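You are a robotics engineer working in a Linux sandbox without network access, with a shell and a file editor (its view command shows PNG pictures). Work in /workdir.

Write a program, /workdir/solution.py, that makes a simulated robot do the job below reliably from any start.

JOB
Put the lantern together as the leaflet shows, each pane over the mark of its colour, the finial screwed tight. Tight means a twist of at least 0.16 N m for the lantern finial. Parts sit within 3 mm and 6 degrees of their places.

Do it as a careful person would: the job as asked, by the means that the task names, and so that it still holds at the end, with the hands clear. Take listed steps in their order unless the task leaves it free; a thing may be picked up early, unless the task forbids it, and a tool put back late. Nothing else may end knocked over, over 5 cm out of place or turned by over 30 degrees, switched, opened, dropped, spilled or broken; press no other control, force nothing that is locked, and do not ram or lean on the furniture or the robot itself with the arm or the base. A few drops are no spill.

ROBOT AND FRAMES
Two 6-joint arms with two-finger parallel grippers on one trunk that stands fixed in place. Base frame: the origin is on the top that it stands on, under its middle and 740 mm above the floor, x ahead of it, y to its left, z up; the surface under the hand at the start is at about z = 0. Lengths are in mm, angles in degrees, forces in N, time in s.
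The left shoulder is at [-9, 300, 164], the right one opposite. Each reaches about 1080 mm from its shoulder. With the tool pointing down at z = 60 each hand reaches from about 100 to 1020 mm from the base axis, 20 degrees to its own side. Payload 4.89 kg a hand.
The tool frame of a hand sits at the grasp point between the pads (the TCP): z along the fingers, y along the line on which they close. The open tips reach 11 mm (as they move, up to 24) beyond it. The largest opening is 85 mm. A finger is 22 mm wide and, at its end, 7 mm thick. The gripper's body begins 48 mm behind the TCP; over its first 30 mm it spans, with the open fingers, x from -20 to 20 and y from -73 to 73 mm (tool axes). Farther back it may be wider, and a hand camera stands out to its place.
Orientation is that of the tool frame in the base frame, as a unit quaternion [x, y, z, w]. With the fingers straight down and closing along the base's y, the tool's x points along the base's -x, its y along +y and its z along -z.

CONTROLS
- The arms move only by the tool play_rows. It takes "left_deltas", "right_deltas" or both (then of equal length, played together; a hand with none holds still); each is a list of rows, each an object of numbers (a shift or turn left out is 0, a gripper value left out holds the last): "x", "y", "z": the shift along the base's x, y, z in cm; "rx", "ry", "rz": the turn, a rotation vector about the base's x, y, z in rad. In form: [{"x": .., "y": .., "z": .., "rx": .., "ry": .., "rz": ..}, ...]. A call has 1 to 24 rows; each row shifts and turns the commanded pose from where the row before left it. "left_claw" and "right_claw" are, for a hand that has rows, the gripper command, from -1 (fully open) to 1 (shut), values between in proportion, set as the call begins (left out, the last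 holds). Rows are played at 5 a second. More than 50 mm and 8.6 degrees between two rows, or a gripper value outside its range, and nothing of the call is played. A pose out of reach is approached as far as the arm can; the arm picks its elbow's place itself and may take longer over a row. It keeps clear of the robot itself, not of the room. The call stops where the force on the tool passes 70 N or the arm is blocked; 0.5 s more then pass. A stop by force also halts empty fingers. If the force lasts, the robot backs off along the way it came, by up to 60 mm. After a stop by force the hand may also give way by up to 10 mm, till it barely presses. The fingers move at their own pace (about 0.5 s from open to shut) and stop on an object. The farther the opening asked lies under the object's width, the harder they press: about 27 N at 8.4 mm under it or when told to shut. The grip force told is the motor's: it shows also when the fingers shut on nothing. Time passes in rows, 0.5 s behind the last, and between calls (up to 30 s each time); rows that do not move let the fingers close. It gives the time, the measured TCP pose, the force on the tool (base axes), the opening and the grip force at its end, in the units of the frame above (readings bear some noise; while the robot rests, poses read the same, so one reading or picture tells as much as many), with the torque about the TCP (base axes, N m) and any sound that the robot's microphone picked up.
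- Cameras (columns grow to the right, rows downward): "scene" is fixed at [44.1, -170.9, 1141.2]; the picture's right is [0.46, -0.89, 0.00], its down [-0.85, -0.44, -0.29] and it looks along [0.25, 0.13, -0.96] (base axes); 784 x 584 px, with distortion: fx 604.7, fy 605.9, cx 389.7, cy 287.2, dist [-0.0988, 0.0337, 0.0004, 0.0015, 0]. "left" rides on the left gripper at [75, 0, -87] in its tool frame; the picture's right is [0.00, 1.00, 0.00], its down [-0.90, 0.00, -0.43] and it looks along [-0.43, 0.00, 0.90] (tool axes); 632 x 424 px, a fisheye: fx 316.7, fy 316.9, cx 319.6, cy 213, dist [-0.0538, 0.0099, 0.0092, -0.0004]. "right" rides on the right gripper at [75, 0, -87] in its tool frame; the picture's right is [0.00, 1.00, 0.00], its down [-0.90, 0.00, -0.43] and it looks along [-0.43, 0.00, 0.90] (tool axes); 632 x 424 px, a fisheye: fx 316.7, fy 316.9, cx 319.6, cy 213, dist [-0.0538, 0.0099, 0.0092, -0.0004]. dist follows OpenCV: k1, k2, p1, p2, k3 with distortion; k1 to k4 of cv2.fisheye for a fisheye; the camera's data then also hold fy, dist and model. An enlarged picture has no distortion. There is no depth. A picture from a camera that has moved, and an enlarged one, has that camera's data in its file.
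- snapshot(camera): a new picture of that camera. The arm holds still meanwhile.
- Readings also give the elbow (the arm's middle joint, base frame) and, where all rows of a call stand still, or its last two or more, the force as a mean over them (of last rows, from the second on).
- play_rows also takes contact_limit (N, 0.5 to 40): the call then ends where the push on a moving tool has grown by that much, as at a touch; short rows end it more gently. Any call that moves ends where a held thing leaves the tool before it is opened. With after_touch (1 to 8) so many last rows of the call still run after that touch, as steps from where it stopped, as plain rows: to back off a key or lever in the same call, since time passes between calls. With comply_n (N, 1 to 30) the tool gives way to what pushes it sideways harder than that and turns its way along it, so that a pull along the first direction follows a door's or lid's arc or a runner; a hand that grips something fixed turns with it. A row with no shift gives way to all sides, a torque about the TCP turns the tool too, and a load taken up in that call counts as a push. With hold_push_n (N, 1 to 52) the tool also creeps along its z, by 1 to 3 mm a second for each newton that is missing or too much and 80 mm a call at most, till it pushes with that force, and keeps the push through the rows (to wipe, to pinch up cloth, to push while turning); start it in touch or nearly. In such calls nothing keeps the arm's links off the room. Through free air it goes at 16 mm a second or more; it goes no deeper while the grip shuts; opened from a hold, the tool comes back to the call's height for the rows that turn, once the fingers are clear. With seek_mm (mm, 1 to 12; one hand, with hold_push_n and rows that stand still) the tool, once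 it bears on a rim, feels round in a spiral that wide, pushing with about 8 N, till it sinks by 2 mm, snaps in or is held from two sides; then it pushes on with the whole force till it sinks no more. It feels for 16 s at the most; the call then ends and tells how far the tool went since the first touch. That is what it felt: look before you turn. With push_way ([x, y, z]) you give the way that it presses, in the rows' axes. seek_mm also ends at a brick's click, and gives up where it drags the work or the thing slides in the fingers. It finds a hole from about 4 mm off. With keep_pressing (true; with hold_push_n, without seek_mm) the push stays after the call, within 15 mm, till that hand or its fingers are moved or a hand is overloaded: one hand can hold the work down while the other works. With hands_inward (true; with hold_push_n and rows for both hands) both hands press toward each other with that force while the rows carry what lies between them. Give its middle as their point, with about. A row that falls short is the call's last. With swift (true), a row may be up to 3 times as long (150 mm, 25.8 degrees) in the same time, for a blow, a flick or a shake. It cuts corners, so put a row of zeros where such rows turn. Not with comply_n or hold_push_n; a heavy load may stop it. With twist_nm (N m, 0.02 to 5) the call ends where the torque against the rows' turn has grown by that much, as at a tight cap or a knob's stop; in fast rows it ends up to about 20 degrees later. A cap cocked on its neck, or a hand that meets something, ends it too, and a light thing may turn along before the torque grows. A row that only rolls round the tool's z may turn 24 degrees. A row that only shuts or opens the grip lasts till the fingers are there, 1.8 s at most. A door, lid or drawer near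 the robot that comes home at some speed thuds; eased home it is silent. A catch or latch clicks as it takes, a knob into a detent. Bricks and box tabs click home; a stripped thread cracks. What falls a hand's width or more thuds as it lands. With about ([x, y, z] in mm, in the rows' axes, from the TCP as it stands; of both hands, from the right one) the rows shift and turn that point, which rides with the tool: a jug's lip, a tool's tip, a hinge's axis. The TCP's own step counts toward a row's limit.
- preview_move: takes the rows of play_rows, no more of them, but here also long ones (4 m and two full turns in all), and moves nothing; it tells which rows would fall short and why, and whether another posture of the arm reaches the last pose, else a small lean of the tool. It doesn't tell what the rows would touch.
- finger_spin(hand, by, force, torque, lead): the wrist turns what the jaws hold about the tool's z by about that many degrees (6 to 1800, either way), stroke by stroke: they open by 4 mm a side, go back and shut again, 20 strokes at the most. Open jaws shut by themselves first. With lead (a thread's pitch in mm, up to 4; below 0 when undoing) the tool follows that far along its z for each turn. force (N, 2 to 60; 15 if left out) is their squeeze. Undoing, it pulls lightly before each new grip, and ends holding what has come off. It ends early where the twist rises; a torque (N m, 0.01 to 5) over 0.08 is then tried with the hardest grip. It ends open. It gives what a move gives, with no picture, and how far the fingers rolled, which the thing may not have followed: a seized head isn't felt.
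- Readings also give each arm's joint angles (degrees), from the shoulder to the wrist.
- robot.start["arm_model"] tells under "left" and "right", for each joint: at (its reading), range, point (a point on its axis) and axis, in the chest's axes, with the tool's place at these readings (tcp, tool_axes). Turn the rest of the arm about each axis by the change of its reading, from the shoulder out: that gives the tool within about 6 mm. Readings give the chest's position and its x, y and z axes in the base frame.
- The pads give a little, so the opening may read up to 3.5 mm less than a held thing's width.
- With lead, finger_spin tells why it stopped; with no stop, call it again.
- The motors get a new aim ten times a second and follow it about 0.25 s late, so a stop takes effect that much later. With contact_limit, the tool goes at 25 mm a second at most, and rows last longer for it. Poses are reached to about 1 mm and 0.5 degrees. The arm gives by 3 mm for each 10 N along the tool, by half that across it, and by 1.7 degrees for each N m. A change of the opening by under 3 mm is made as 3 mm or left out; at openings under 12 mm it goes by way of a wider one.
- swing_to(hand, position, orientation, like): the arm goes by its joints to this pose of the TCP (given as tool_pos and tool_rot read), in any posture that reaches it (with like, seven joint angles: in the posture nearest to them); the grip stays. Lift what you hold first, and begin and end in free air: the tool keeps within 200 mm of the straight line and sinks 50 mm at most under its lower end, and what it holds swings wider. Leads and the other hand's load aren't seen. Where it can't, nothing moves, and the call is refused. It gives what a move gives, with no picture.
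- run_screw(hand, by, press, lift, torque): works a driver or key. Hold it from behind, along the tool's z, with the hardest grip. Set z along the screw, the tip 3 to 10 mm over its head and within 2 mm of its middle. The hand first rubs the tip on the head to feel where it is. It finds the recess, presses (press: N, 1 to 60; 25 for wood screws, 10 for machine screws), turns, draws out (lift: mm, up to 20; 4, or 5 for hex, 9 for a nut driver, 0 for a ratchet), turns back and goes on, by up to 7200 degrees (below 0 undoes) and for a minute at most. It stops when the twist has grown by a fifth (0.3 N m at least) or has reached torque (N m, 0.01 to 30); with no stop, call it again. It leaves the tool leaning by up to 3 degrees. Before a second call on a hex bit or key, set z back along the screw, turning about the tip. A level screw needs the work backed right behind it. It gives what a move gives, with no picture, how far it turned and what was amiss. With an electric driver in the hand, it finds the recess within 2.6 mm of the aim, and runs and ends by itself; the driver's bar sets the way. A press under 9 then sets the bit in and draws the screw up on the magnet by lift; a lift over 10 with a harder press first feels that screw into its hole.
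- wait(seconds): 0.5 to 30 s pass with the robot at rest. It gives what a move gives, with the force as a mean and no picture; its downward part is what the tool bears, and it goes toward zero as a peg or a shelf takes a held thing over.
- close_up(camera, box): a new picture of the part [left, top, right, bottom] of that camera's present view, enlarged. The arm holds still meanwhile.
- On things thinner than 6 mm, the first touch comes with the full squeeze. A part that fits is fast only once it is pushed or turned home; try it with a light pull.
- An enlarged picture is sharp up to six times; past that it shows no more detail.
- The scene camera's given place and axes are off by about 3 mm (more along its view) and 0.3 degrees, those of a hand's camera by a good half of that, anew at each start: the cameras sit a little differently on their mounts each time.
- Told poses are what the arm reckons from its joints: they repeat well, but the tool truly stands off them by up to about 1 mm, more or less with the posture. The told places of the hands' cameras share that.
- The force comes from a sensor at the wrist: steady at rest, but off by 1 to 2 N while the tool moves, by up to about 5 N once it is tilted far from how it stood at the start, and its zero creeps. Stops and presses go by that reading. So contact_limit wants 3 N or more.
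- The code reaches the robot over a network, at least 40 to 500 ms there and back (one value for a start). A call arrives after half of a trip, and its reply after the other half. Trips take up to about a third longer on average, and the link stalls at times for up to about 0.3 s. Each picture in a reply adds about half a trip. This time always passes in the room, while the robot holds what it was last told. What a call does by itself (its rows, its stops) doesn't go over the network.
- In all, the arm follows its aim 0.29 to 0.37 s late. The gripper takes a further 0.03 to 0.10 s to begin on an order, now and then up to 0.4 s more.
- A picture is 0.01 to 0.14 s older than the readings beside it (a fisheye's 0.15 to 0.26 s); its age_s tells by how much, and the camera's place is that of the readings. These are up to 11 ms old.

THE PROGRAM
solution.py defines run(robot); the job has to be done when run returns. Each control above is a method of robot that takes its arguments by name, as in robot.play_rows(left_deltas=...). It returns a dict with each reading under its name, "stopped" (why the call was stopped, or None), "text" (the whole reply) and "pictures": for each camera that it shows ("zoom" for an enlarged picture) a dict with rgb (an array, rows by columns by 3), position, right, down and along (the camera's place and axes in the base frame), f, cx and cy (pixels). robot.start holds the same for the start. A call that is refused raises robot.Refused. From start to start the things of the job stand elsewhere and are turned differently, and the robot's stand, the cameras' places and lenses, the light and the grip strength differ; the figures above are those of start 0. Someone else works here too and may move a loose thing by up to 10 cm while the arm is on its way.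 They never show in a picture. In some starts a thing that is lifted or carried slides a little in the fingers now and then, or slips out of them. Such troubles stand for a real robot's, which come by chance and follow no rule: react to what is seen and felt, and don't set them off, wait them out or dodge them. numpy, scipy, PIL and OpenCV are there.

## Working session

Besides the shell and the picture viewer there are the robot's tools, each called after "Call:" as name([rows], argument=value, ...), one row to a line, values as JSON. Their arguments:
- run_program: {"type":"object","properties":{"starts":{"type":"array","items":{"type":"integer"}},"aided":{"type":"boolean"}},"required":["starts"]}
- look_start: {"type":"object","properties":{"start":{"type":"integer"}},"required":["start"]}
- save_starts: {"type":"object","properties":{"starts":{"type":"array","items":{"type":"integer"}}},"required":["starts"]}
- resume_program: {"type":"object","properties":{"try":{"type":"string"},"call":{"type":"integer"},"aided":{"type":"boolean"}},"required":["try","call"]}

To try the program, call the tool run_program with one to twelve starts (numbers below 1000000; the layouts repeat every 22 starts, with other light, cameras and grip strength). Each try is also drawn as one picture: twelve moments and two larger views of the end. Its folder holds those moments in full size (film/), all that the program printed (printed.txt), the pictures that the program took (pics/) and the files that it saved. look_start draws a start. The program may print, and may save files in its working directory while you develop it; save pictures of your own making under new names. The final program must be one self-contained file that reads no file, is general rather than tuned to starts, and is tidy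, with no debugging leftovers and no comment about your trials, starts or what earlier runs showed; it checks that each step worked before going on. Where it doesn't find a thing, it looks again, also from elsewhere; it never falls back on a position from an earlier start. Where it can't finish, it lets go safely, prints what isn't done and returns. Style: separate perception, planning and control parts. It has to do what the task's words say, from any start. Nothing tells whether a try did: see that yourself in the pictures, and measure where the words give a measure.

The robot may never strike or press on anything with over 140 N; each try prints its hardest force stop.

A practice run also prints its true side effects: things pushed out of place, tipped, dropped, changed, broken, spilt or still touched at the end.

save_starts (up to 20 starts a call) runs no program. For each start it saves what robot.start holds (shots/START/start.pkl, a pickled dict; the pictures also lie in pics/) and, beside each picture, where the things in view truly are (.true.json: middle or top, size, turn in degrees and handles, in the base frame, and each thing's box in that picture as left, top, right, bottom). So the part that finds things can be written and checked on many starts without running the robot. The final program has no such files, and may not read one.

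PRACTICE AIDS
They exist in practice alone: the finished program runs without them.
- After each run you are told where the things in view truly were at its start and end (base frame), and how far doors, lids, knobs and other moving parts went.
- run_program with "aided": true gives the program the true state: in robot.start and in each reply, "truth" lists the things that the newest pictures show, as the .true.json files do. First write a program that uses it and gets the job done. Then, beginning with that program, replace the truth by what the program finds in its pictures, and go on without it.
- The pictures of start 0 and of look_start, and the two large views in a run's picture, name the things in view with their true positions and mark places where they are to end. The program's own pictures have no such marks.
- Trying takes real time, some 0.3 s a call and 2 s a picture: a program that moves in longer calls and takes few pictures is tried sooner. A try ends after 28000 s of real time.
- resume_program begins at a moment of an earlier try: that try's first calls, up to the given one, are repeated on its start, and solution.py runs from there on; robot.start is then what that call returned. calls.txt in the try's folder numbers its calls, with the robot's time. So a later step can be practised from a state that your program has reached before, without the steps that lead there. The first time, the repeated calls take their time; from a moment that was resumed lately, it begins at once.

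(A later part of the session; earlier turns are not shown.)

```bash
cd /workdir; cat src/f_room.py src/g_plan.py
```

```text
# ============================================================================ planning: ways through the room

SIDES = ("left", "right")
WALL_X = 740.0
JOINT_MARGIN = 4.0
BASE_BERTH = 99.0    # that an arm gives to the axis of the other one's base
ALL_PANS = np.arange(-170.0, 171.0, 2.0)


def other(side):
    return SIDES[1 - SIDES.index(side)]


def side_of(point):
    return SIDES[int(point[1] < 0)]


def gap_between(centres, radii, other_centres, other_radii):
    """The narrowest gap between two sets of balls."""
    squares = ((centres ** 2).sum(-1)[..., None] + (other_centres ** 2).sum(-1)[..., None, :]
               - 2 * centres @ np.swapaxes(other_centres, -1, -2))
    return (np.sqrt(np.maximum(squares, 0.0)) - radii[:, None] - other_radii).min((-1, -2))


@dataclass
class Load:
    side: str
    thing: Thing
    grip: np.ndarray
    width: float
    doubtful: bool = False    # it may sit askew in the fingers
    slack: float = 0.0    # it may hang that much higher than the grip tells

    def rims(self):
        return carry(inverse(self.grip), self.thing.kind.solids.rims())


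class Room:
    """Everything that the arms have to keep clear of, and ways that do so."""

    SHOULDER, UPPER_ARM, FOREARM = 5, 12, 23    # where these end among an arm's balls

    def __init__(self, start):
        chest = np.array(start["chest position"])
        self.arms = {side: Arm(start["arm_model"][side], chest) for side in SIDES}
        self.hands = dict.fromkeys(SIDES, hand_balls(FULL_OPENING))    # with what they carry
        self.things, self.load = [], None
        self.lost_at = None    # where a part was last known to be
        self.failures = collections.defaultdict(list)    # for each arm, postures that did not get a part home
        self.table = None    # the part of it that things were seen to stand on, once the tall ones are known
        self.trunk = (Solids.cylinder(HERE, 50, (0, 90)) + Solids.box(HERE, (-120, 64), (-31, 31), (80, 112))
                      + Solids.cylinder(shift(-20, 0, 100) @ turn("y", -12.8), 26, (0, 690))
                      + Solids.box(HERE, (-210, -60), (-70, 70), (750, 1100)))
        for arm in self.arms.values():
            foot = shift(*arm.base[:2])
            self.trunk += Solids.cylinder(foot, 76, (0, 60)) + Solids.cylinder(foot, 61, (0, 232))

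    def all_of(self, kind):
        return [thing for thing in self.things if thing.kind is kind]

    def loose(self, kind):
        return [thing for thing in self.all_of(kind) if not thing.fitted]

    def fitted(self):
        return {thing for thing in self.things if thing.fitted}

    def solids(self, without=()):
        return sum((thing.solids() for thing in self.things if thing not in without), Solids())

    def obstacles(self, without=()):
        """The things and the robot's own body."""
        return self.solids(without) + self.trunk

    def outline_table(self):
        feet = [thing.solids().rims()[:, :2] for thing in self.things] + [self.trunk.poses[self.trunk.rounds, :2, 3]]
        self.table = Delaunay(np.vstack(feet))

    def group(self, thing):
        """A thing with all that it carries or is carried by."""
        carrier = thing.carrier or thing
        return [member for member in self.things if carrier in (member, member.carrier)]

    def relocate(self, thing, pose):
        change = pose @ inverse(thing.pose)
        for member in self.group(thing):
            member.pose = change @ member.pose

    def pane_in(self, slot):
        panes = (thing for thing in self.things if thing.kind in PANES.values() and thing.carrier)
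        return next((pane for pane in panes if distance(pane.pose, slot) < 22), None)

    def _bear(self, load):
        self.load = load
        rims = np.pad(load.rims(), ((0, 0), (0, 1)), constant_values=2)
        self.hands[load.side] = np.vstack([hand_balls(load.width), rims])

    def take(self, side, thing, grip):
        self.things.remove(thing)
        thing.carrier = None
        self._bear(Load(side, thing, grip, span(thing.kind, grip)))

    def catch(self, width):
        """Notes that the load has slid until the fingers caught it where it is thinner: at worst, by its very top."""
        load = self.load
        slid = finger_reach(width) - load.rims()[:, 2].min()
        self._bear(Load(load.side, load.thing, load.grip @ shift(z=-slid), width, True, load.slack + slid))

    def let_go(self, pose, carrier=None):
        """Notes that the hand is empty, and where it has left its load."""
        load, self.load = self.load, None
        self.hands[load.side] = hand_balls(load.width + NARROW_LEEWAY)
        load.thing.pose, load.thing.carrier = pose, carrier
        self.things.append(load.thing)

    def lose(self, thing):
        self.things.remove(thing)
        self.lost_at = thing.middle() * (1, 1, 0)

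    def clearance(self, side, joints, hand=None, solids=None):
        """For each posture, the room to spare all round; the fingers of a given hand may come down to the table."""
        arm = self.arms[side]
        usable = ((joints > arm.limits[:, 0] + JOINT_MARGIN) & (joints < arm.limits[:, 1] - JOINT_MARGIN)).all(-1)
        usable &= (joints[..., 2] > 12) & (joints[..., 2] < 156) & (np.abs(joints[..., 4] - 90) < 68)
        spare = np.full(usable.shape, -np.inf)
        if not usable.any():
            return spare
        centres, radii = arm.balls(joints[usable], self.hands[side] if hand is None else hand)
        berths = np.r_[arm.LINK_BALLS[:, 5], np.where(radii > 40, 5.0, 1.5)[len(arm.LINK_BALLS):]]
        over_table = centres[..., 2] + np.where((radii > 10) | (hand is None), -2.5, 30)
        from_room = np.minimum(WALL_X - centres[..., 0], over_table)
        gaps = np.minimum((solids or self.solids()).distance(centres), from_room) - berths
        far = slice(self.SHOULDER, None)
        gaps[:, far] = np.minimum(gaps[:, far], self.trunk.distance(centres[:, far]) - 11)
        from_base = np.linalg.norm(centres[..., :2] - self.arms[other(side)].base[:2], axis=-1) - BASE_BERTH
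        gaps = np.minimum(gaps, np.maximum(from_base, centres[..., 2] - 250))
        inner, outer = slice(self.UPPER_ARM), slice(self.FOREARM, None)
        own = gap_between(centres[:, inner], radii[inner], centres[:, outer], radii[outer])
        spare[usable] = np.minimum((gaps - radii).min(1), own - 28)
        return spare

    def from_other(self, side, joints, other_joints):
        """For each posture, the room to spare from the other arm in the given posture."""
        return gap_between(*self.arms[side].balls(joints, self.hands[side]),
                           *self.arms[other(side)].balls(other_joints, self.hands[other(side)])) - 25

    def shoulder_gaps(self, side, pans, solids):
        """For each angle of the first joint, the room between the shoulder and the solids."""
        centres, radii = self.arms[side].balls(np.outer(pans, np.eye(6)[0]), self.hands[side])
        return (solids.distance(centres[:, :self.SHOULDER]) - radii[:self.SHOULDER]).min(1)

    def shoulder_room(self, solids, sides=SIDES):
        """The room that the solids leave to the shoulders, however these turn."""
        return min(self.shoulder_gaps(side, ALL_PANS, solids).min() for side in sides)

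    def pans(self, side, now):
        """The range that the first joint can turn through before the shoulder meets a thing."""
        if self.table is None:
            return now, now
        gaps = self.shoulder_gaps(side, np.r_[now, ALL_PANS], self.solids())
        blocked = ALL_PANS[gaps[1:] < min(gaps[0], 0.0)]
        return blocked[blocked < now].max(initial=-160.0) + 2, blocked[blocked > now].min(initial=160.0) - 2

    def _swing(self, side, start, goal):
        """The postures along a move by the joints, at most one row apart."""
        poses = self.arms[side].poses(np.linspace(start, goal, 21))
        rows = np.maximum(distance(poses[:-1], poses[1:]) / 40, angle_between(poses[:-1], poses[1:]) / 7.4) + 1e-6
        along = np.r_[0.0, np.cumsum(rows)]
        share = np.interp(np.linspace(0, along[-1], int(np.ceil(along[-1])) + 1), along, np.linspace(0, 1, 21))
        return start + share[:, None] * (goal - start)

    def _detours(self, side, start, goal):
        """Lists of postures to pass between two others, the short ways first."""
        arm = self.arms[side]
        ends = arm.poses(np.array([start, goal]))
        yield []
        for height in ends[:, 2, 3].max() + np.array([0, 40, 90, 160, 250]):
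            raised = ends.copy()
            raised[:, 2, 3] = height
            yield list(arm.joints(raised))
        for height, out in itertools.product((330, 450, 580), (400, 280, 560)):
            raised = ends.copy()
            raised[:, 2, 3] = np.maximum(np.minimum(raised[:, 2, 3] + 100, height), raised[:, 2, 3])
            first, last = arm.joints(raised)
            drawn_in = arm.posture(0, out, height)
            yield [first] + [np.r_[end[0], drawn_in[1:5], end[5]] for end in (first, last)] + [last]
            yield [np.r_[end[0], drawn_in[1:5], end[5]] for end in (start, goal)]

    def route(self, side, start, goal, other_joints):
        """Postures that lead from start to goal clear of everything, or None."""
        def spare(joints):
            return np.minimum(self.clearance(side, joints, solids=solids), self.from_other(side, joints, other_joints))

        solids = self.solids()
        at_start, at_goal = spare(np.array([start, goal]))
        if not at_goal > min(at_start - 2, 0):
            return None
        fallback = None
        for vias in self._detours(side, start, goal):
            corners = [start, *vias, goal]
            if np.isnan(corners).any():
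                continue
            way = np.concatenate([self._swing(side, a, b)[1:] for a, b in zip(corners, corners[1:])
                                  if np.abs(a - b).max() > 0.2] or [goal[None]])
            fine = np.stack([(np.vstack([start, way[:-1]]) + way) / 2, way], 1).reshape(-1, 6)
            count = np.arange(len(fine))
            room = spare(fine)
            if (room > np.minimum(20, np.minimum(at_start + 3 * count, at_goal + 3 * count[::-1]) - 2)).all():
                return way
            merit = np.minimum(room, 20).mean()
            if room.min() > min(at_start, at_goal, 2) - 2 and (fallback is None or merit > fallback[0] + 1):
                fallback = merit, way
        return fallback and fallback[1]


# ============================================================================ planning: grips and moves

GRIP_TILTS = (0, 15, 30, 40, 45, 50, 60, 75, 90, 105, 120, 135, 180)    # of the hand against the part's axis
EDGE_TILTS = (40, 50, 70, 90)
NARROW_LEEWAY, WIDE_LEEWAY = 9.0, 26.0    # how much wider than a part the fingers open: at least, and at most
HALF_FINGER = 11.0


def grips(kind):
    """The ways to hold a part, as poses of the tool in the part's frame."""
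    handling = HANDLING[kind]
    for tilt, flip in itertools.product(GRIP_TILTS, (0, 180)):
        pinch = (kind.size[1] - handling.pinch if tilt > 120 and kind is CUP else handling.pinch) * UP
        slants = {pitch: np.radians(pitch - tilt) for pitch, _ in kind.rests if abs(pitch - tilt) <= handling.slant}
        depths = [(carry(kind.resting(pitch, 0), [pinch])[0, 2] - 2 - HALF_FINGER * abs(np.sin(slant))) / np.cos(slant)
                  for pitch, slant in slants.items()]
        if depths:
            yield (shift(*pinch) @ turn("y", -tilt) @ FINGERS_DOWN @ turn("z", flip)
                   @ shift(z=min(*depths, 10.0) - finger_reach(handling.width)))
    for tilt, flip in itertools.product(EDGE_TILTS, (0, 180)) if kind in PANES.values() else ():
        corner = turn("z", -90) @ shift(3.5, 0, 75)    # of the finger tips: a little beyond the pane's far face
        yield (corner @ turn("y", -tilt) @ shift(-HALF_FINGER) @ FINGERS_DOWN @ turn("z", flip)
               @ shift(z=-finger_reach(kind.size[0])))


@dataclass(eq=False)
class Place:
    """Where a thing may rest, in any of several poses."""
    poses: np.ndarray
    carrier: Thing = None
    cost: float = 0.0

    @property
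    def final(self):
        return self.carrier is not None and self.carrier.kind is FRAME


@dataclass(eq=False)
class Hold:
    """How a hand holds a thing at a place, and the straight way out from there."""
    side: str
    grip: np.ndarray
    place: Place
    pose: np.ndarray
    lift: np.ndarray
    postures: np.ndarray
    opening: float
    cost: float


class Planner:
    """Plans for the room and the arms as they are at one moment."""

    def __init__(self, room, postures):
        self.room, self.postures = room, postures
        self.pans = {side: room.pans(side, postures[side][0]) for side in SIDES}
        self.parkings = functools.cache(self._parkings)

    def _parkings(self, side):
        """Postures in which an arm can wait: the present one, then others from its own side inward."""
        now, (low, high) = self.postures[side], self.pans[side]
        low, high = min(max(low, -75), high), max(min(high, 75), low)
        options = np.array([self.room.arms[side].posture(pan, out, height)
                            for pan in np.linspace(low, high, int((high - low) / 15) + 2)
                            for out, height in ((380, 380), (270, 520), (460, 640), (180, 640))])
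        options[:, 5] = np.clip(now[5], -90, 90)
        return [now, *options[self.room.clearance(side, options) > 0]]

    def homes(self, side):
        """Postures to withdraw to, the best first."""
        parkings = np.reshape(self.parkings(side)[1:], (-1, 6))
        tight = self.room.clearance(side, parkings) < 5
        return parkings[np.lexsort([np.abs(parkings[:, :3] - (-20, -15, 98)).sum(1), tight])]

    def other_can_yield(self, side, postures):
        return any(self.room.from_other(side, postures, parking).min() > 0 for parking in self.parkings(other(side)))

    def journey(self, side, goal, onward=()):
        """A way for the other arm to step aside, and one to the goal, from which the onward postures are free."""
        here, (there, *parkings) = self.postures[side], self.parkings(other(side))
        needed, passed = np.vstack([goal, *onward]), np.linspace(here, goal, 12)

        def merit(parking):
            spare = [min(self.room.from_other(side, postures, parking).min(), 150) for postures in (needed, passed)]
            return sum(spare) - 0.2 * np.abs(parking - there).max()

        for parking in [there, *sorted(parkings, key=merit, reverse=True)[:10]]:
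            if self.room.from_other(side, needed, parking).min() > 0:
                way = self.room.route(side, here, goal, parking)
                if way is not None:
                    aside = way[:0] if parking is there else self.room.route(other(side), there, parking, here)
                    if aside is not None:
                        return aside, way
        return None

    def _reachable(self, side, postures, hand=None, solids=None):
        low, high = self.pans[side]
        failures = sum(np.abs(postures - failure).max(-1, keepdims=True) < 10 for failure in self.room.failures[side])
        within = (postures[..., :1] >= low) & (postures[..., :1] <= high) & (failures < 2)
        return self.room.clearance(side, np.where(within, postures, np.nan), hand, solids)

    def viewpoints(self, side, point, away):
        """Postures that show the point to a hand from that far away, each unlike the ones before."""
        load = self.room.load
        back = shift(-100 if load and load.side == side and load.thing.kind is ROOF else 0, 0, -away)
        for slant in (0, 30, 55):
            tools = np.array([shift(*point) @ turn("z", yaw) @ turn("y", slant) @ FINGERS_DOWN @ turn("z", roll) @ back
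                              for yaw in range(0, 360, 30) for roll in ((0, 90, 180, 270) if slant else (0,))])
            postures = self.room.arms[side].joints(tools)
            usable = [k for k in np.flatnonzero(self._reachable(side, postures) > 0)
                      if self.other_can_yield(side, postures[[k]])]
            chosen = sorted(usable, key=lambda k: np.abs(postures[k] - self.postures[side]).max())[:1]
            while len(chosen) < min(3, len(usable)):
                chosen.append(max(usable, key=lambda k: angle_between(tools[chosen], tools[k]).min()))
            yield from postures[chosen]

    def hold(self, thing, place, side, grip):
        """The best way for a hand to have the thing at a place with that grip, or None."""
        kind, handling, arm = thing.kind, HANDLING[thing.kind], self.room.arms[side]
        poses = place.poses[180 - lean(place.poses @ grip) < (handling.tilt if place.final else handling.slant) + 4]
        if not len(poses):
            return None
        tools, width = poses @ grip, span(kind, grip)
        solids, body = self.room.solids(without=[thing]), kind.solids.at(poses[0])
        around = self.room.solids(without=[thing, *self.room.all_of(LEAFLET)])
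        top = (around if place.final else around + body).top(kind.middle(poses[0]), 110)
        lifts = np.tile(max(70.0, top + 22 - body.rims()[:, 2].min()) * UP, (len(poses), 1))
        if lean(tools).min() < 175 and not place.final and not by_edges(kind, grip):
            lifts = np.vstack([lifts, tools[:, :3, 2] * lifts[:, 2:] / tools[:, 2:3, 2]])
            poses, tools = np.vstack([poses, poses]), np.vstack([tools, tools])
        lines = shifts_by(np.linspace(0 * lifts, lifts, 4)) @ tools
        postures, hand = arm.joints(lines), hand_balls(width + NARROW_LEEWAY)
        hand[:, 2] -= 4 * by_edges(kind, grip)    # there the tips may touch what the pane lies on
        spare = self._reachable(side, postures, hand, solids).min(0)
        openings = width + np.clip(NARROW_LEEWAY + 2 * spare - 4, NARROW_LEEWAY, WIDE_LEEWAY)
        holds = []
        for k in np.flatnonzero((spare > 0) & (np.ptp(postures[..., 5], axis=0) < 90)):
            hidden = not place.final and solids.hide(kind.middle(poses[k])[None], carry(lines[-1, k], [HAND_CAMERA]))[0]
            slant, across, aslant = 180 - lean(tools[k]), max(0.0, -arm.side * tools[k, 1, 3]), np.hypot(*lifts[k, :2])
            strain, travel = arm.strain(postures[:, k]).max(), np.abs(postures[-1, k] - self.postures[side]).max()
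            cost = 0.6 * slant + across / 30 + aslant / 40 + 15 * hidden - min(spare[k], 18) + 15 * strain + travel / 60
            holds.append(Hold(side, grip, place, poses[k], shift(*lifts[k]), postures[:, k], openings[k], cost))
        holds.sort(key=lambda hold: hold.cost)
        return next((hold for hold in holds if self.other_can_yield(side, hold.postures)), None)

    def _open_spots(self, thing):
        """Points on the table with room for a part, and what each costs; the cheapest first."""
        points = spread(np.arange(150, 700, 20), np.arange(-700, 700, 20), [15])
        points = points[self.room.table.find_simplex(points[:, :2]) >= 0]
        free = np.minimum(self.room.obstacles(without=[thing]).distance(points) - max(thing.kind.size) / 2, 100)
        from_bases = np.array([np.linalg.norm(points[:, :2] - arm.base[:2], axis=1) for arm in self.room.arms.values()])
        from_thing = np.linalg.norm(points - thing.middle(), axis=1)
        costs = (100 - free) / 4 + np.abs(from_bases - 480).min(0) / 20 + from_thing / 60
        order = [k for k in costs.argsort() if free[k] >= 25]
        return points[order], costs[order]

    def _first_drag(self, thing, height, tilts, drags):
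        """A hold with the finger tips at a height on a thing, and the first drag that it can follow; or None."""
        along = heading(thing.pose, np.abs(thing.pose[2, :3]).argmin())
        tips = inverse(thing.pose) @ shift(*thing.middle()[:2], height) @ turn("z", along)
        options = [tips @ turn("z", yaw) @ turn("y", tilt) @ shift(-HALF_FINGER * np.sign(tilt)) @ FINGERS_DOWN
                   @ shift(z=-finger_reach(0)) for yaw in range(0, 360, 45) for tilt in tilts]
        holds = [self.hold(thing, Place(thing.pose[None]), side, grip) for side in SIDES for grip in options]
        for drag, hold in itertools.product(drags, sorted(filter(None, holds), key=lambda hold: hold.cost)[:6]):
            if self.hold(thing, Place((drag @ thing.pose)[None]), hold.side, hold.grip):
                return hold, drag
        return None

    def frame_drag(self):
        """If the lantern would block a shoulder: a hold in the frame's socket, and the shortest drag that clears it."""
        frame = self.room.all_of(FRAME)[0]
        others = self.room.obstacles(without=[frame])
        drags = [shift(length * np.cos(bearing), length * np.sin(bearing))
                 for length in range(10, 50, 5) for bearing in np.radians(range(0, 360, 10))]
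        for body in (frame.solids() + ROOF.solids.at(frame.pose @ shift(z=HANDLING[ROOF].seat)), frame.solids()):
            if self.room.shoulder_room(body) > 0:
                return None
            clearing = [drag for drag in drags if self.room.shoulder_room(body.at(drag)) > 6
                        and others.distance(frame.solids().at(drag).rims()).min() > 12]
            if plan := self._first_drag(frame, HANDLING[FRAME].pinch, (0,), clearing):
                return plan
        return None

    def part_drag(self, thing):
        """For a part that cannot be taken where it lies: a hold on top of it, and a drag into the open; or None."""
        others, outline = self.room.obstacles(without=[thing]), carry(thing.pose, thing.kind.edges.points[::9])
        least = min(others.distance(outline).min(), 5) - 2
        ways = (self._open_spots(thing)[0] - thing.middle()) * (1, 1, 0)
        drags = [shift(*way) for way in ways if 30 < np.linalg.norm(way) < 160
                 and others.distance(outline + np.linspace(0, way, 12)[:, None]).min() > least]
        return self._first_drag(thing, outline[:, 2].max(), (0, -25, 25, -45, 45), drags)

    def seats(self, kind):
        """The free places for a part in the lantern."""
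        handling, frame = HANDLING[kind], self.room.all_of(FRAME)[0]
        base = self.room.all_of(handling.base)[0].pose @ shift(z=handling.seat)
        if kind not in PANES.values():
            return [Place(kind.alike(base), frame)]
        grooves = [base @ turn("z", 45 * k) @ shift(GROOVE_APOTHEM) @ turn("z", 90)
                   for k, colour in enumerate(MARK_COLOURS) if PANES[colour] is kind]
        return [Place(kind.alike(groove), frame) for groove in grooves if not self.room.pane_in(groove)]

    def stopovers(self, thing, in_racks=True):
        """Places where a part can be set down, to be taken anew in another way or by the other hand."""
        kind = thing.kind
        stances = [turn("z", yaw) @ kind.resting(pitch, spin)
                   for pitch, spin in kind.rests if 0 < pitch <= 90 for yaw in range(0, int(kind.period) or 360, 30)]
        places = []
        if kind not in PANES.values():
            stances.insert(0, HERE)
        elif in_racks:
            places += [Place(kind.alike(slot), rack) for rack in self.room.all_of(RACK)
                       for slot in rack.pose @ RACK_SLOTS if not self.room.pane_in(slot)]
        spots = []
        for point, cost in zip(*self._open_spots(thing)):
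            if len(spots) < 8 and all(np.linalg.norm(point - spot) >= 90 for spot in spots):
                spots.append(point)
                places += [Place(kind.alike(shift(*point[:2]) @ stance), cost=cost) for stance in stances]
        return places

    def _mover(self, thing):
        """A function that gives the cheapest single move of the thing from a place to one of some others."""
        options = list(grips(thing.kind))
        hold = functools.cache(lambda place, side, k: self.hold(thing, place, side, options[k]))

        def cheapest(origin, targets):
            moves = [(source.cost + target.cost + place.cost, source)
                     for side in SIDES for k in range(len(options)) for place in targets
                     if (target := hold(place, side, k)) and (source := hold(origin, side, k))]
            return min(moves, key=lambda move: move[0], default=None)
        return cheapest

    def _stages(self, thing, cheapest):
        """The seats, then the places one move away from those, and so on."""
        stage, rest = self.seats(thing.kind), None
        while stage:
            yield stage
            rest = self.stopovers(thing) if rest is None else rest
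            moves = {place: move for place in rest if (move := cheapest(place, stage))}
            for place, move in moves.items():
                place.cost += move[0]
            rest = [place for place in rest if place not in moves]
            stage = sorted(moves, key=lambda place: place.cost)

    def first_move(self, things):
        """The thing that takes the fewest moves to fit, and the hold for the first of them; or None."""
        movers = [self._mover(thing) for thing in things]
        origins = [Place(thing.kind.alike(thing.pose)) for thing in things]
        for stages in itertools.zip_longest(*map(self._stages, things, movers), fillvalue=[]):
            moves = [(move[0], thing, move[1])
                     for thing, cheapest, origin, stage in zip(things, movers, origins, stages)
                     if (move := cheapest(origin, stage))]
            if moves:
                return min(moves, key=lambda move: move[0])[1:]
        return None

    def clearing_move(self, things):
        """A pane that blocks a shoulder on the side of the things, and a hold to lay it on the table with; or None."""
        sides = {side_of(thing.middle()) for thing in things} or SIDES
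        panes = [pane for kind in PANES.values() for pane in self.room.loose(kind)]
        for pane in sorted(panes, key=lambda pane: abs(pane.middle()[1])):
            if self.room.shoulder_room(pane.solids(), sides) < 0:
                if move := self._mover(pane)(Place(pane.kind.alike(pane.pose)), self.stopovers(pane, in_racks=False)):
                    return pane, move[1]
        return None

    def next_hold(self, onward=True, in_racks=True):
        """Where best to bring the thing in the hand: on towards its seat, or just down; or None."""
        load = self.room.load
        stages = self._stages(load.thing, self._mover(load.thing)) if onward else [self.stopovers(load.thing, in_racks)]
        for stage in stages:
            holds = [hold for place in stage if (hold := self.hold(load.thing, place, load.side, load.grip))]
            if holds:
                return min(holds, key=lambda hold: hold.cost + hold.place.cost)
        return None
```

```bash
cd /workdir; cat src/i_job.py src/h_control.py
```

```text
# ============================================================================ the job: looking about

TALL_THINGS = [LEAFLET, ROOF, FRAME, RACK, RACK]
SMALL_THINGS = [DOME, CANDLE, FINIAL, CUP]
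# Out and up, and how far the wrist is pitched, swung and rolled; none of them turns the shoulder.
OUTLOOKS = [(340, 450, 10, 0, 0), (400, 450, -25, 0, 0), (400, 450, 0, 0, 100), (400, 450, 0, 0, -100),
            (280, 560, -10, 25, 0), (280, 560, -10, -25, 0), (520, 400, -45, 0, 0)]
SPOTS = np.array([(x, y, 0) for y in (-280, -560, 0, 280, 560) for x in (200, 450)], float)


class Scout:
    """Takes the cameras to where they can see, and keeps the room up to date."""

    def __init__(self, eyes, mover, room):
        self.eyes, self.mover, self.room = eyes, mover, room

    def _outlooks(self):
        """Moves both hands from one high outlook to the next, and gives what they see."""
        for out, height, pitch, swing, roll in OUTLOOKS:
            moved = []
            for side, arm in self.room.arms.items():
                pan = self.mover.hands.joints(side)[0]
                if self.mover.try_to_go(side, arm.posture(pan, out, height) + (0, 0, 0, pitch, swing, roll or pan)):
                    moved.append(side)
            yield [self.eyes.wide(side) for side in moved]

    def _looks(self, point, side=None, away=190):
        """Moves a hand, later the other one, from one viewpoint of a point to the next, and names it."""
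        side = side or side_of(point)
        for hand in (side, other(side)):
            for posture in self.mover.planner().viewpoints(hand, point, away):
                if self.mover.try_to_go(hand, posture):
                    yield hand

    def _sweep(self, near=None):
        """Moves the hands all over the table, from a point outward, and gives what they see."""
        for spot in SPOTS if near is None else sorted([near, *SPOTS], key=lambda spot: np.linalg.norm(spot - near)):
            for side in itertools.islice(self._looks(spot, away=330), 2):
                yield [self.eyes.wide(side)]

    def _gather(self, kinds, round_of_views):
        """Looks until a thing of each of the kinds has been noted; tells which are still missing."""
        missing = list(kinds)
        for views in round_of_views:
            for kind in list(missing):
                if fit := self.eyes.discover(views, kind, kind.resting(*kind.rests[0])):
                    missing.remove(kind)
                    self.room.things.append(thing := Thing(kind, fit.pose))
                    if kind is RACK:
                        self.room.things += map(Thing, PANES.values(), fit.pose @ RACK_SLOTS, [thing] * 4)
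            if not missing:
                break
        return missing

    def survey(self):
        """Finds the things on the table, and how the cameras sit."""
        for side in SIDES:
            self.mover.rise(side)
        if missing := self._gather(TALL_THINGS, self._outlooks()):
            raise Stuck(f"the {missing[0].name} is not to be seen")
        self.room.outline_table()
        self.calibrate()
        for thing in self.room.all_of(RACK) + self.room.all_of(ROOF):
            self.inspect(thing, 2 if thing.kind is RACK else 1)
        self._gather(SMALL_THINGS, self._sweep())

    def calibrate(self):
        """Calibrates each camera that is not yet, and can get over the lantern."""
        mark = next((roof for roof in self.room.all_of(ROOF) if roof.fitted), self.room.all_of(FRAME)[0])
        for side in [side for side in SIDES if side not in self.eyes.corrections]:
            fits = []
            for posture in self.mover.planner().viewpoints(side, mark.middle(), 150):
                if self.mover.try_to_go(side, posture, opening=FULL_OPENING) and (fit := self._sight(side, mark)):
                    fits = [earlier for earlier in fits if distance(earlier.pose, fit.pose) < 12] + [fit]
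                if len(fits) == 3:
                    screen = self.eyes.screen([mark]) + mark.kind.core.at(fit.pose)
                    self.eyes.corrections[side], pose = calibration(fits, screen)
                    self.room.relocate(mark, pose)
                    break

    def _sight(self, side, thing):
        """Notes where a thing is, if the hand sees it from where it stands, in its place or moved."""
        fit = self.eyes.measure(side, thing)
        if not fit.good and fit.share > 0.25 and not thing.fitted:
            fit = self.eyes.discover([self.eyes.wide(side)], thing.kind, thing.pose, self.room.group(thing))
        if not (fit and fit.good):
            return None
        fit.pose = thing.kind.nearest_alike(fit.pose, thing.pose)
        self.room.relocate(thing, fit.pose)
        if thing.kind is RACK:
            self.eyes.read_rack(fit.view, thing)
        return fit

    def inspect(self, thing, times=1):
        """Measures a thing from close above, from that many sides."""
        sights = (self._sight(side, thing) for side in itertools.islice(self._looks(thing.middle()), times + 3))
        return any(itertools.islice(filter(None, sights), times - 1, times))

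    def locate(self, side, thing):
        """Measures a thing from where the hand is or, failing that, from elsewhere."""
        looks = itertools.chain([side], self._looks(thing.middle(), side))
        if any(self._sight(hand, thing) for hand in itertools.islice(looks, 6)):
            return
        if thing.kind in STEPS and not thing.fitted:
            self.room.lose(thing)
            raise Setback("it is not where it was")
        for without in () if thing.fitted else ([], self.room.group(thing)):
            for views in self._sweep(thing.middle()):
                if fit := self.eyes.discover(views, thing.kind, thing.pose, without):
                    self.room.relocate(thing, thing.kind.nearest_alike(fit.pose, thing.pose))
                    raise Setback(f"the {thing.kind.name} is not where it was")
        raise Stuck(f"the {thing.kind.name} is not to be found")

    def find(self, kind, count):
        """Seeks parts of a kind, in the racks and wherever one may have fallen, until that many are known."""
        def missing():
            return len(self.room.all_of(kind)) < count

        near, racks = self.room.lost_at, self.room.all_of(RACK) if kind in PANES.values() else []
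        for rack in sorted(racks, key=lambda rack: near is not None and np.linalg.norm(rack.middle() - near)):
            if missing():
                self.inspect(rack, 3)
        sweep = self._sweep(near)
        while missing() and (views := next(sweep, None)):
            if fit := self.eyes.glimpse(views, kind):
                looks = itertools.islice(self._looks(fit.middle), 3)
                views = [self.eyes.close(side, fit.middle, max(kind.size) + 50) for side in looks]
                if fit := self.eyes.study(views, kind, fit.middle):
                    self.room.things.append(Thing(kind, fit.pose))

    def confirm(self, thing):
        """Makes sure that a part is seen to sit where it was put."""
        side = min(SIDES, key=lambda side: distance(self.mover.hands.pose(side), thing.pose))
        for hand in itertools.islice(itertools.chain([side], self._looks(thing.middle(), side)), 7):
            fit = self.eyes.confirm(hand, thing)
            *aside, up = fit.middle - thing.middle()
            if fit.good and np.hypot(*aside) < 3 and abs(up) < 3 + 2 * thing.kind.blur and lean(fit.pose) < 5:
                return
        self.room.lose(thing)
        raise Setback("it is not seen in its place")


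# ============================================================================ the job: fitting the parts

ATTEMPTS = 30    # moves and setbacks for one part
FINIAL_TORQUE = 0.24
SOCKET_PLAY = 6.0    # of the shut fingers in the frame's socket
MOST_SLIDE = 23.0    # of a part between the pads
FEELING_PATTERN = [HERE] + [turn("z", bearing) @ shift(out) @ turn("z", -bearing)
                            for out, first in ((1.8, 0), (3.1, 30))
                            for bearing in first + np.array([0, 180, 120, 300, 240, 60])]


class Fitter:
    """Takes the parts and puts them in their places."""

    def __init__(self, scout, mover, room):
        self.scout, self.mover, self.room = scout, mover, room
        self.hands, self.eyes = mover.hands, scout.eyes

    def make_room(self):
        """Drags the frame by its socket, as little as it takes, if it stands where a shoulder has to pass."""
        frame = self.room.all_of(FRAME)[0]
        for _ in range(4):
            if not (plan := self.mover.planner().frame_drag()):
                return
            hold, drag = plan
            goal = drag @ frame.pose
            with contextlib.suppress(Setback), self.mover.trying(hold):
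                with self._fingering(frame, hold) as tool:
                    if not self.mover.feel(hold.side, tool):
                        self.mover.slide(hold.side, shift(*SOCKET_PLAY * unit(drag[:3, 3])) @ drag @ tool, 1.5)
                        self.room.relocate(frame, drag @ frame.pose)
                        self.mover.slide(hold.side, drag @ tool, 1.5)
                        self.mover.slide(hold.side, hold.lift @ drag @ tool)
                self.scout.locate(hold.side, frame)
                if distance(frame.pose, goal) < SOCKET_PLAY:
                    return

    def _draw_out(self, thing, hold, drag):
        """Presses lightly on a part and drags it over the table."""
        with self._fingering(thing, hold) as tool:
            self.room.lose(thing)
            if self.mover.feel(hold.side, shift(z=-20) @ tool):
                self.mover.wipe(hold.side, drag @ self.hands.pose(hold.side))
                self.room.lost_at += drag[:3, 3]
                self.mover.slide(hold.side, hold.lift @ drag @ tool)

    @contextlib.contextmanager
    def _fingering(self, thing, hold):
        """Begins and ends over a thing, with the fingers shut in between; gives the tool's pose at the thing."""
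        pose = self._approach(thing, hold, FULL_OPENING)
        self.hands.grip(hold.side, 0)
        with self.mover.reaching(hold.side, hold.lift @ pose @ hold.grip):
            yield pose @ hold.grip
        self.hands.grip(hold.side, FULL_OPENING)

    def _approach(self, thing, hold, opening):
        """Brings a hand over a thing and measures it; gives its pose."""
        kind = thing.kind
        self.mover.go(hold, opening)
        self.scout.locate(hold.side, thing.carrier or thing)
        pose = kind.nearest_alike(thing.pose, hold.pose)
        if thing not in self.room.all_of(kind) or distance(pose, hold.pose) > 7 or angle_between(pose, hold.pose) > 10:
            raise Setback(f"the {kind.name} is not where it was")
        self._return_to(hold)
        return pose

    def _return_to(self, hold):
        now, above = self.hands.pose(hold.side), hold.lift @ hold.pose @ hold.grip
        if distance(now, above) > 5 or angle_between(now, above) > 5:
            self.mover.go(hold)

    def fit(self, kind):
        """Moves parts of a kind until one more of them is seen to sit in the lantern."""
        earlier = self.room.fitted()
        self.room.failures.clear()
        for _ in range(ATTEMPTS):
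            try:
                if self.room.fitted() == earlier:
                    self._move(kind)
                for thing in self.room.fitted() - earlier:
                    self.scout.confirm(thing)
                    return
            except Setback as setback:
                print(f"{kind.name}: {setback}")
        raise Stuck(f"the {kind.name} could not be fitted")

    def _move(self, kind):
        """Brings a part one move nearer to its seat; sets down one that is in the way or may be held askew."""
        if self.room.load is None:
            thing, hold = self._choose(kind)
            with self.mover.trying(hold):
                self._take(thing, hold)
        planner, load = self.mover.planner(), self.room.load
        if load.thing.kind is kind and not load.slack:
            hold = planner.next_hold(onward=not load.doubtful) or planner.next_hold(onward=load.doubtful)
        else:
            hold = planner.next_hold(onward=False, in_racks=False)
        if hold is None:
            raise Stuck(f"there is no place for the {load.thing.kind.name}")
        with self.mover.trying(hold):
            self._place(hold)

    def put_away(self):
        """Sets down what is still held."""
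        for _ in range(3):
            with contextlib.suppress(Setback):
                load = self.room.load
                if load and (hold := self.mover.planner().next_hold(onward=False, in_racks=not load.slack)):
                    with self.mover.trying(hold):
                        self._place(hold)

    def _free(self, kind):
        """Looks again at the parts of a kind that cannot be taken, and draws those on the table into the open."""
        self.mover.withdraw()
        self.room.failures.clear()
        for thing in self.room.loose(kind):
            self.scout.inspect(thing.carrier or thing)
            if not thing.carrier and (plan := self.mover.planner().part_drag(thing)):
                self._draw_out(thing, *plan)
                raise Setback("it could not be taken where it was")

    def _choose(self, kind):
        """A part of a kind or, failing that, a pane that may keep an arm from it; and the hold to take it with."""
        self.scout.calibrate()
        self.scout.find(kind, STEPS.count(kind))
        if move := self.mover.planner().first_move(self.room.loose(kind)):
            return move
        for seek_another in (False, True, False, True):    # what was seen may only look like one
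            self.scout.find(kind, len(self.room.all_of(kind)) + seek_another)
            self._free(kind)
            planner, things = self.mover.planner(), self.room.loose(kind)
            if move := planner.first_move(things) or planner.clearing_move(things):
                return move
        raise Stuck(f"no {kind.name} is to be found where it can be taken")

    def _take(self, thing, hold):
        side, width = hold.side, span(thing.kind, hold.grip)
        pose = self._approach(thing, hold, hold.opening)
        with self.mover.reaching(side, hold.lift @ pose @ hold.grip):
            self.mover.feel(side, pose @ hold.grip)
            if distance(self.hands.pose(side), pose @ hold.grip) > 3:
                raise Setback("the fingers did not get down to it")
            if not max(EMPTY_OPENING, width - 5) < self.hands.grip(side, 0) < width + 4:
                self.hands.grip(side, hold.opening)
                raise Setback("the fingers did not close on it")
            error = untwist(inverse(pose @ hold.grip) @ self.hands.pose(side))
            self.room.take(side, thing, hold.grip @ twist(error * (1, 0, 1, 0, 1, 0)))

    def _grip_as_seen(self):
        """The grip on the held part; a pane that is held by its faces is seen edge-on, which tells too little."""
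        load = self.room.load
        fit = load.width > 10 and not load.slack and self.eyes.in_hand()
        return inverse(fit.pose) @ self.hands.pose(load.side) if fit and fit.good else load.grip

    def _place(self, hold):
        load = self.room.load
        side, thing, pose = load.side, load.thing, hold.pose
        handling = HANDLING[thing.kind]
        self.mover.go(hold)
        if base := self.room.all_of(handling.base)[0] if hold.place.final else hold.place.carrier:
            on_base = inverse(base.pose) @ pose
            self.scout.locate(side, base)
            pose = base.pose @ on_base
            if distance(pose, hold.pose) > 5 or angle_between(pose, hold.pose) > 5:
                raise Setback(f"the {base.kind.name} is not where it was")
            self._return_to(hold)
        screwed = hold.place.final and thing.kind is FINIAL
        rest, grip = shift(z=THREAD_LENGTH * screwed) @ pose, self._grip_as_seen()
        guide = handling.guide if hold.place.final else SLOT_DEPTH if base else 0.0
        with self.mover.reaching(side, hold.lift @ pose @ grip):
            self.mover.feel(side, shift(z=guide + MOST_SLIDE) @ rest @ grip)
            if load.slack:
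                self.mover.sink(side, shift(z=-load.slack) @ rest @ grip, guide)
            else:
                self._seat(side, rest, grip, guide)
            if screwed:
                self._screw()
            self.hands.grip(side, load.width + NARROW_LEEWAY)
            self.room.let_go(pose, hold.place.carrier)
        if not hold.place.final:
            self.room.failures[side].append(hold.postures[0])
            if base:
                self.scout.inspect(base, 2)
            elif load.doubtful or thing.kind is DOME and lean(pose) > 5:
                self.room.lose(thing)    # it may have toppled

    def _seat(self, side, rest, grip, guide):
        """Lowers the held part into its guide, feeling about for it where the part lands on the rim."""
        inside_guide = min(guide - 2.2, MOST_SLIDE) if guide else MOST_SLIDE
        for count, offset in enumerate(FEELING_PATTERN):
            if count:
                self.mover.hop(side, offset @ rest @ grip)
            if self.mover.sink(side, offset @ rest @ grip, guide) < inside_guide:
                return
            if count % 6 == 0:
                grip = self._grip_as_seen()
                if (self.hands.pose(side) @ inverse(grip))[2, 3] - rest[2, 3] < inside_guide:
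                    return
        self.room.load.doubtful = True
        raise Setback("it does not go home")

    def _screw(self):
        side = self.room.load.side
        for _ in range(5):
            if self.hands.spin(side, 900, FINIAL_TORQUE):
                return
        raise Stuck("the finial does not get tight")


def run(robot):
    hands, room = Hands(robot), Room(robot.start)
    mover = Mover(hands, room)
    scout = Scout(Eyes(robot, hands, room), mover, room)
    fitter = Fitter(scout, mover, room)
    to_do = list(STEPS)
    try:
        scout.survey()
        fitter.make_room()
        while to_do:
            fitter.fit(to_do[0])
            del to_do[0]
    except Exception as trouble:
        print(f"Stopped: {trouble!r}. Not fitted: {', '.join(kind.name for kind in to_do)}.")
    for tidy_up in (fitter.put_away, mover.withdraw):
            tidy_up()


# ============================================================================ control

REAR_PAN = 45.0    # from there on the shoulder is behind its own base, where nothing stands
FOLDED = (-45, 65, 20, 90, 0)    # the other joints, with the hand high over the base
LIGHT_PUSH, FIRM_PUSH = 5.0, 12.0    # N
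EMPTY_OPENING = 1.0    # the most that shut fingers read with nothing between them


class Setback(Exception):
    """A step that did not go as planned and is worth another attempt."""


class Stuck(Exception):
    """A step that cannot be carried out as things stand."""


class Hands:
    """The robot's controls, in poses instead of rows."""

    def __init__(self, robot):
        self.robot = robot
        self.reading = robot.start

    def pose(self, side):
        pose = shift(*self.reading[f"{side}_tool_pos"])
        pose[:3, :3] = Rotation.from_quat(self.reading[f"{side}_tool_rot"]).as_matrix()
        return pose

    def joints(self, side):
        return np.delete(np.array(self.reading[f"{side}_joint angles"], float), 2)

    def opening(self, side):
        return float(self.reading[f"{side}_width"])

    def _play(self, side, rows, opening=None, **options):
        if opening is not None:
            options[f"{side}_claw"] = float(np.clip(1 - opening / 42.5, -1, 1))
        self.reading = self.robot.play_rows(**{f"{side}_deltas": rows}, **options)
        return self.reading["stopped"]

    def follow(self, side, poses, opening=None, **options):
        """Takes the tool through the poses and tells why it was stopped, if it was."""
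        for batch in np.array_split(poses, (len(poses) + 19) // 20):
            now = self.pose(side)
            batch = np.concatenate([now[None], blend(now, batch[0], 48.0, 8.4), batch[1:]])
            shifts = np.diff(batch[:, :3, 3], axis=0) / 10
            turns = Rotation.from_matrix(batch[1:, :3, :3] @ np.swapaxes(batch[:-1, :3, :3], 1, 2)).as_rotvec()
            rows = [dict(zip(("x", "y", "z", "rx", "ry", "rz"), map(float, row))) for row in np.hstack([shifts, turns])]
            if stopped := self._play(side, (rows + [{}, {}])[:24], opening, **options):
                return stopped
        return None

    def move(self, side, goal, step=20.0, **options):
        return self.follow(side, blend(self.pose(side), goal, step), **options)

    def swing(self, side, pose, joints):
        """Goes to a pose by the joints, into the posture nearest to the given one."""
        orientation = Rotation.from_matrix(pose[:3, :3]).as_quat()
        self.reading = self.robot.swing_to(hand=side, position=pose[:3, 3].tolist(), orientation=orientation.tolist(),
                                           like=np.insert(joints, 2, 0.0).tolist())
        return self.reading["stopped"]

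    def grip(self, side, opening):
        self._play(side, [{}] * 4, opening)
        return self.opening(side)

    def spin(self, side, degrees, torque):
        """Screws in what is between the fingers, and lets go of it; tells whether the torque was reached."""
        self.reading = self.robot.finger_spin(hand=side, by=degrees, force=15, torque=torque, lead=THREAD_PITCH)
        return "torque asked" in (self.reading["stopped"] or "")


class Mover:
    """Moves the arms along planned ways, and notices when a held part is lost."""

    def __init__(self, hands, room):
        self.hands, self.room = hands, room

    def planner(self):
        return Planner(self.room, {side: self.hands.joints(side) for side in SIDES})

    def check(self, stopped=None):
        load = self.room.load
        if load and self.hands.opening(load.side) < max(EMPTY_OPENING, load.width - 8):
            if (opening := self.hands.grip(load.side, 0)) > EMPTY_OPENING:
                self.room.catch(opening)
                raise Setback("it slid down in the fingers")
            self.room.let_go(self.hands.pose(load.side) @ inverse(load.grip))
            self.room.lose(load.thing)
            raise Setback("it slipped out of the fingers")
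        if stopped:
            raise Setback(stopped)

    def try_to_go(self, side, goal, onward=(), opening=None):
        """Brings an arm into a posture, with the other arm clear of the onward ones too; tells whether it got there."""
        if opening is not None:
            self.room.hands[side] = hand_balls(opening)
        journey = self.planner().journey(side, goal, onward)
        if journey is None:
            return False
        aside, way = journey
        stopped = len(aside) and self.hands.follow(other(side), self.room.arms[other(side)].poses(aside))
        stopped = stopped or self.hands.follow(side, self.room.arms[side].poses(way), opening)
        self.check()
        if stopped:
            self.room.failures[side].append(goal)
        return not stopped

    def rise(self, side):
        """Lifts a hand over everything; an arm that is bent over backwards comes up and to the front."""
        arm, now, pose = self.room.arms[side], self.hands.joints(side), self.hands.pose(side)
        if np.abs(arm.joints(pose) - now).max() < 10:
            self.try_to_go(side, arm.joints(shift(z=max(0, 370 - pose[2, 3])) @ pose))
            return
        pan = min(now[0], REAR_PAN)
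        for joints in np.array([(now[0], *FOLDED), (pan, *FOLDED), arm.posture(pan, 250, 520)]):
            self.check(self.hands.swing(side, arm.poses(joints), joints))

    def go(self, hold, opening=None):
        """Brings a hand to the upper end of a hold's straight way."""
        for _ in range(2):
            if self.try_to_go(hold.side, hold.postures[-1], hold.postures, opening):
                return
            self.withdraw()
        raise Setback("there is no free way")

    def withdraw(self):
        for side in sorted(SIDES, key=lambda side: -self.hands.joints(side)[0]):
            any(self.try_to_go(side, home) for home in self.planner().homes(side)[:4])

    def slide(self, side, goal, step=15.0):
        self.check(self.hands.move(side, goal, step))

    def wipe(self, side, goal):
        """Moves level to the goal, pressing lightly on what is under the fingers."""
        self.check(self.hands.move(side, goal, 4.0, hold_push_n=LIGHT_PUSH, push_way=[0, 0, -1]))

    def feel(self, side, goal, step=3.0, push=LIGHT_PUSH):
        """Moves gently towards the goal and tells whether something was touched on the way."""
        stopped = self.hands.move(side, goal, step, contact_limit=push)
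        touched = "as much as was asked" in (stopped or "")
        self.check(None if touched else stopped)
        return touched

    def sink(self, side, goal, guide):
        """Lowers a held part until it rests, more firmly if it binds in its guide; tells its height over the goal."""
        aim, height, push = shift(z=-3) @ goal, np.inf, LIGHT_PUSH
        while True:
            touched, before = self.feel(side, aim, 1.1, push), height
            now = self.hands.pose(side)
            height = now[2, 3] - goal[2, 3]
            stalled = height > before - 1.5
            if not touched or height < 1.5 or stalled and (push == FIRM_PUSH or not 4 < height < guide - 3):
                return height
            aim, push = shift(z=-3 - height) @ now, FIRM_PUSH if stalled else push

    def hop(self, side, goal):
        """Lifts a part off a rim and brings it over the goal, just as high."""
        raised = shift(z=3) @ self.hands.pose(side)
        self.slide(side, raised)
        self.feel(side, shift(z=raised[2, 3] - goal[2, 3]) @ goal, 1.0)

    @contextlib.contextmanager
    def reaching(self, side, above):
        """Begins at a pose and goes straight back to it, whatever happens below."""
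        self.slide(side, above)
        try:
            yield
        finally:
            self.slide(side, above)

    @contextlib.contextmanager
    def trying(self, hold):
        """Notes a hold that leads to a setback, so that it is not tried over and over."""
        try:
            yield
        except Setback:
            self.room.failures[hold.side].append(hold.postures[-1])
            raise
```

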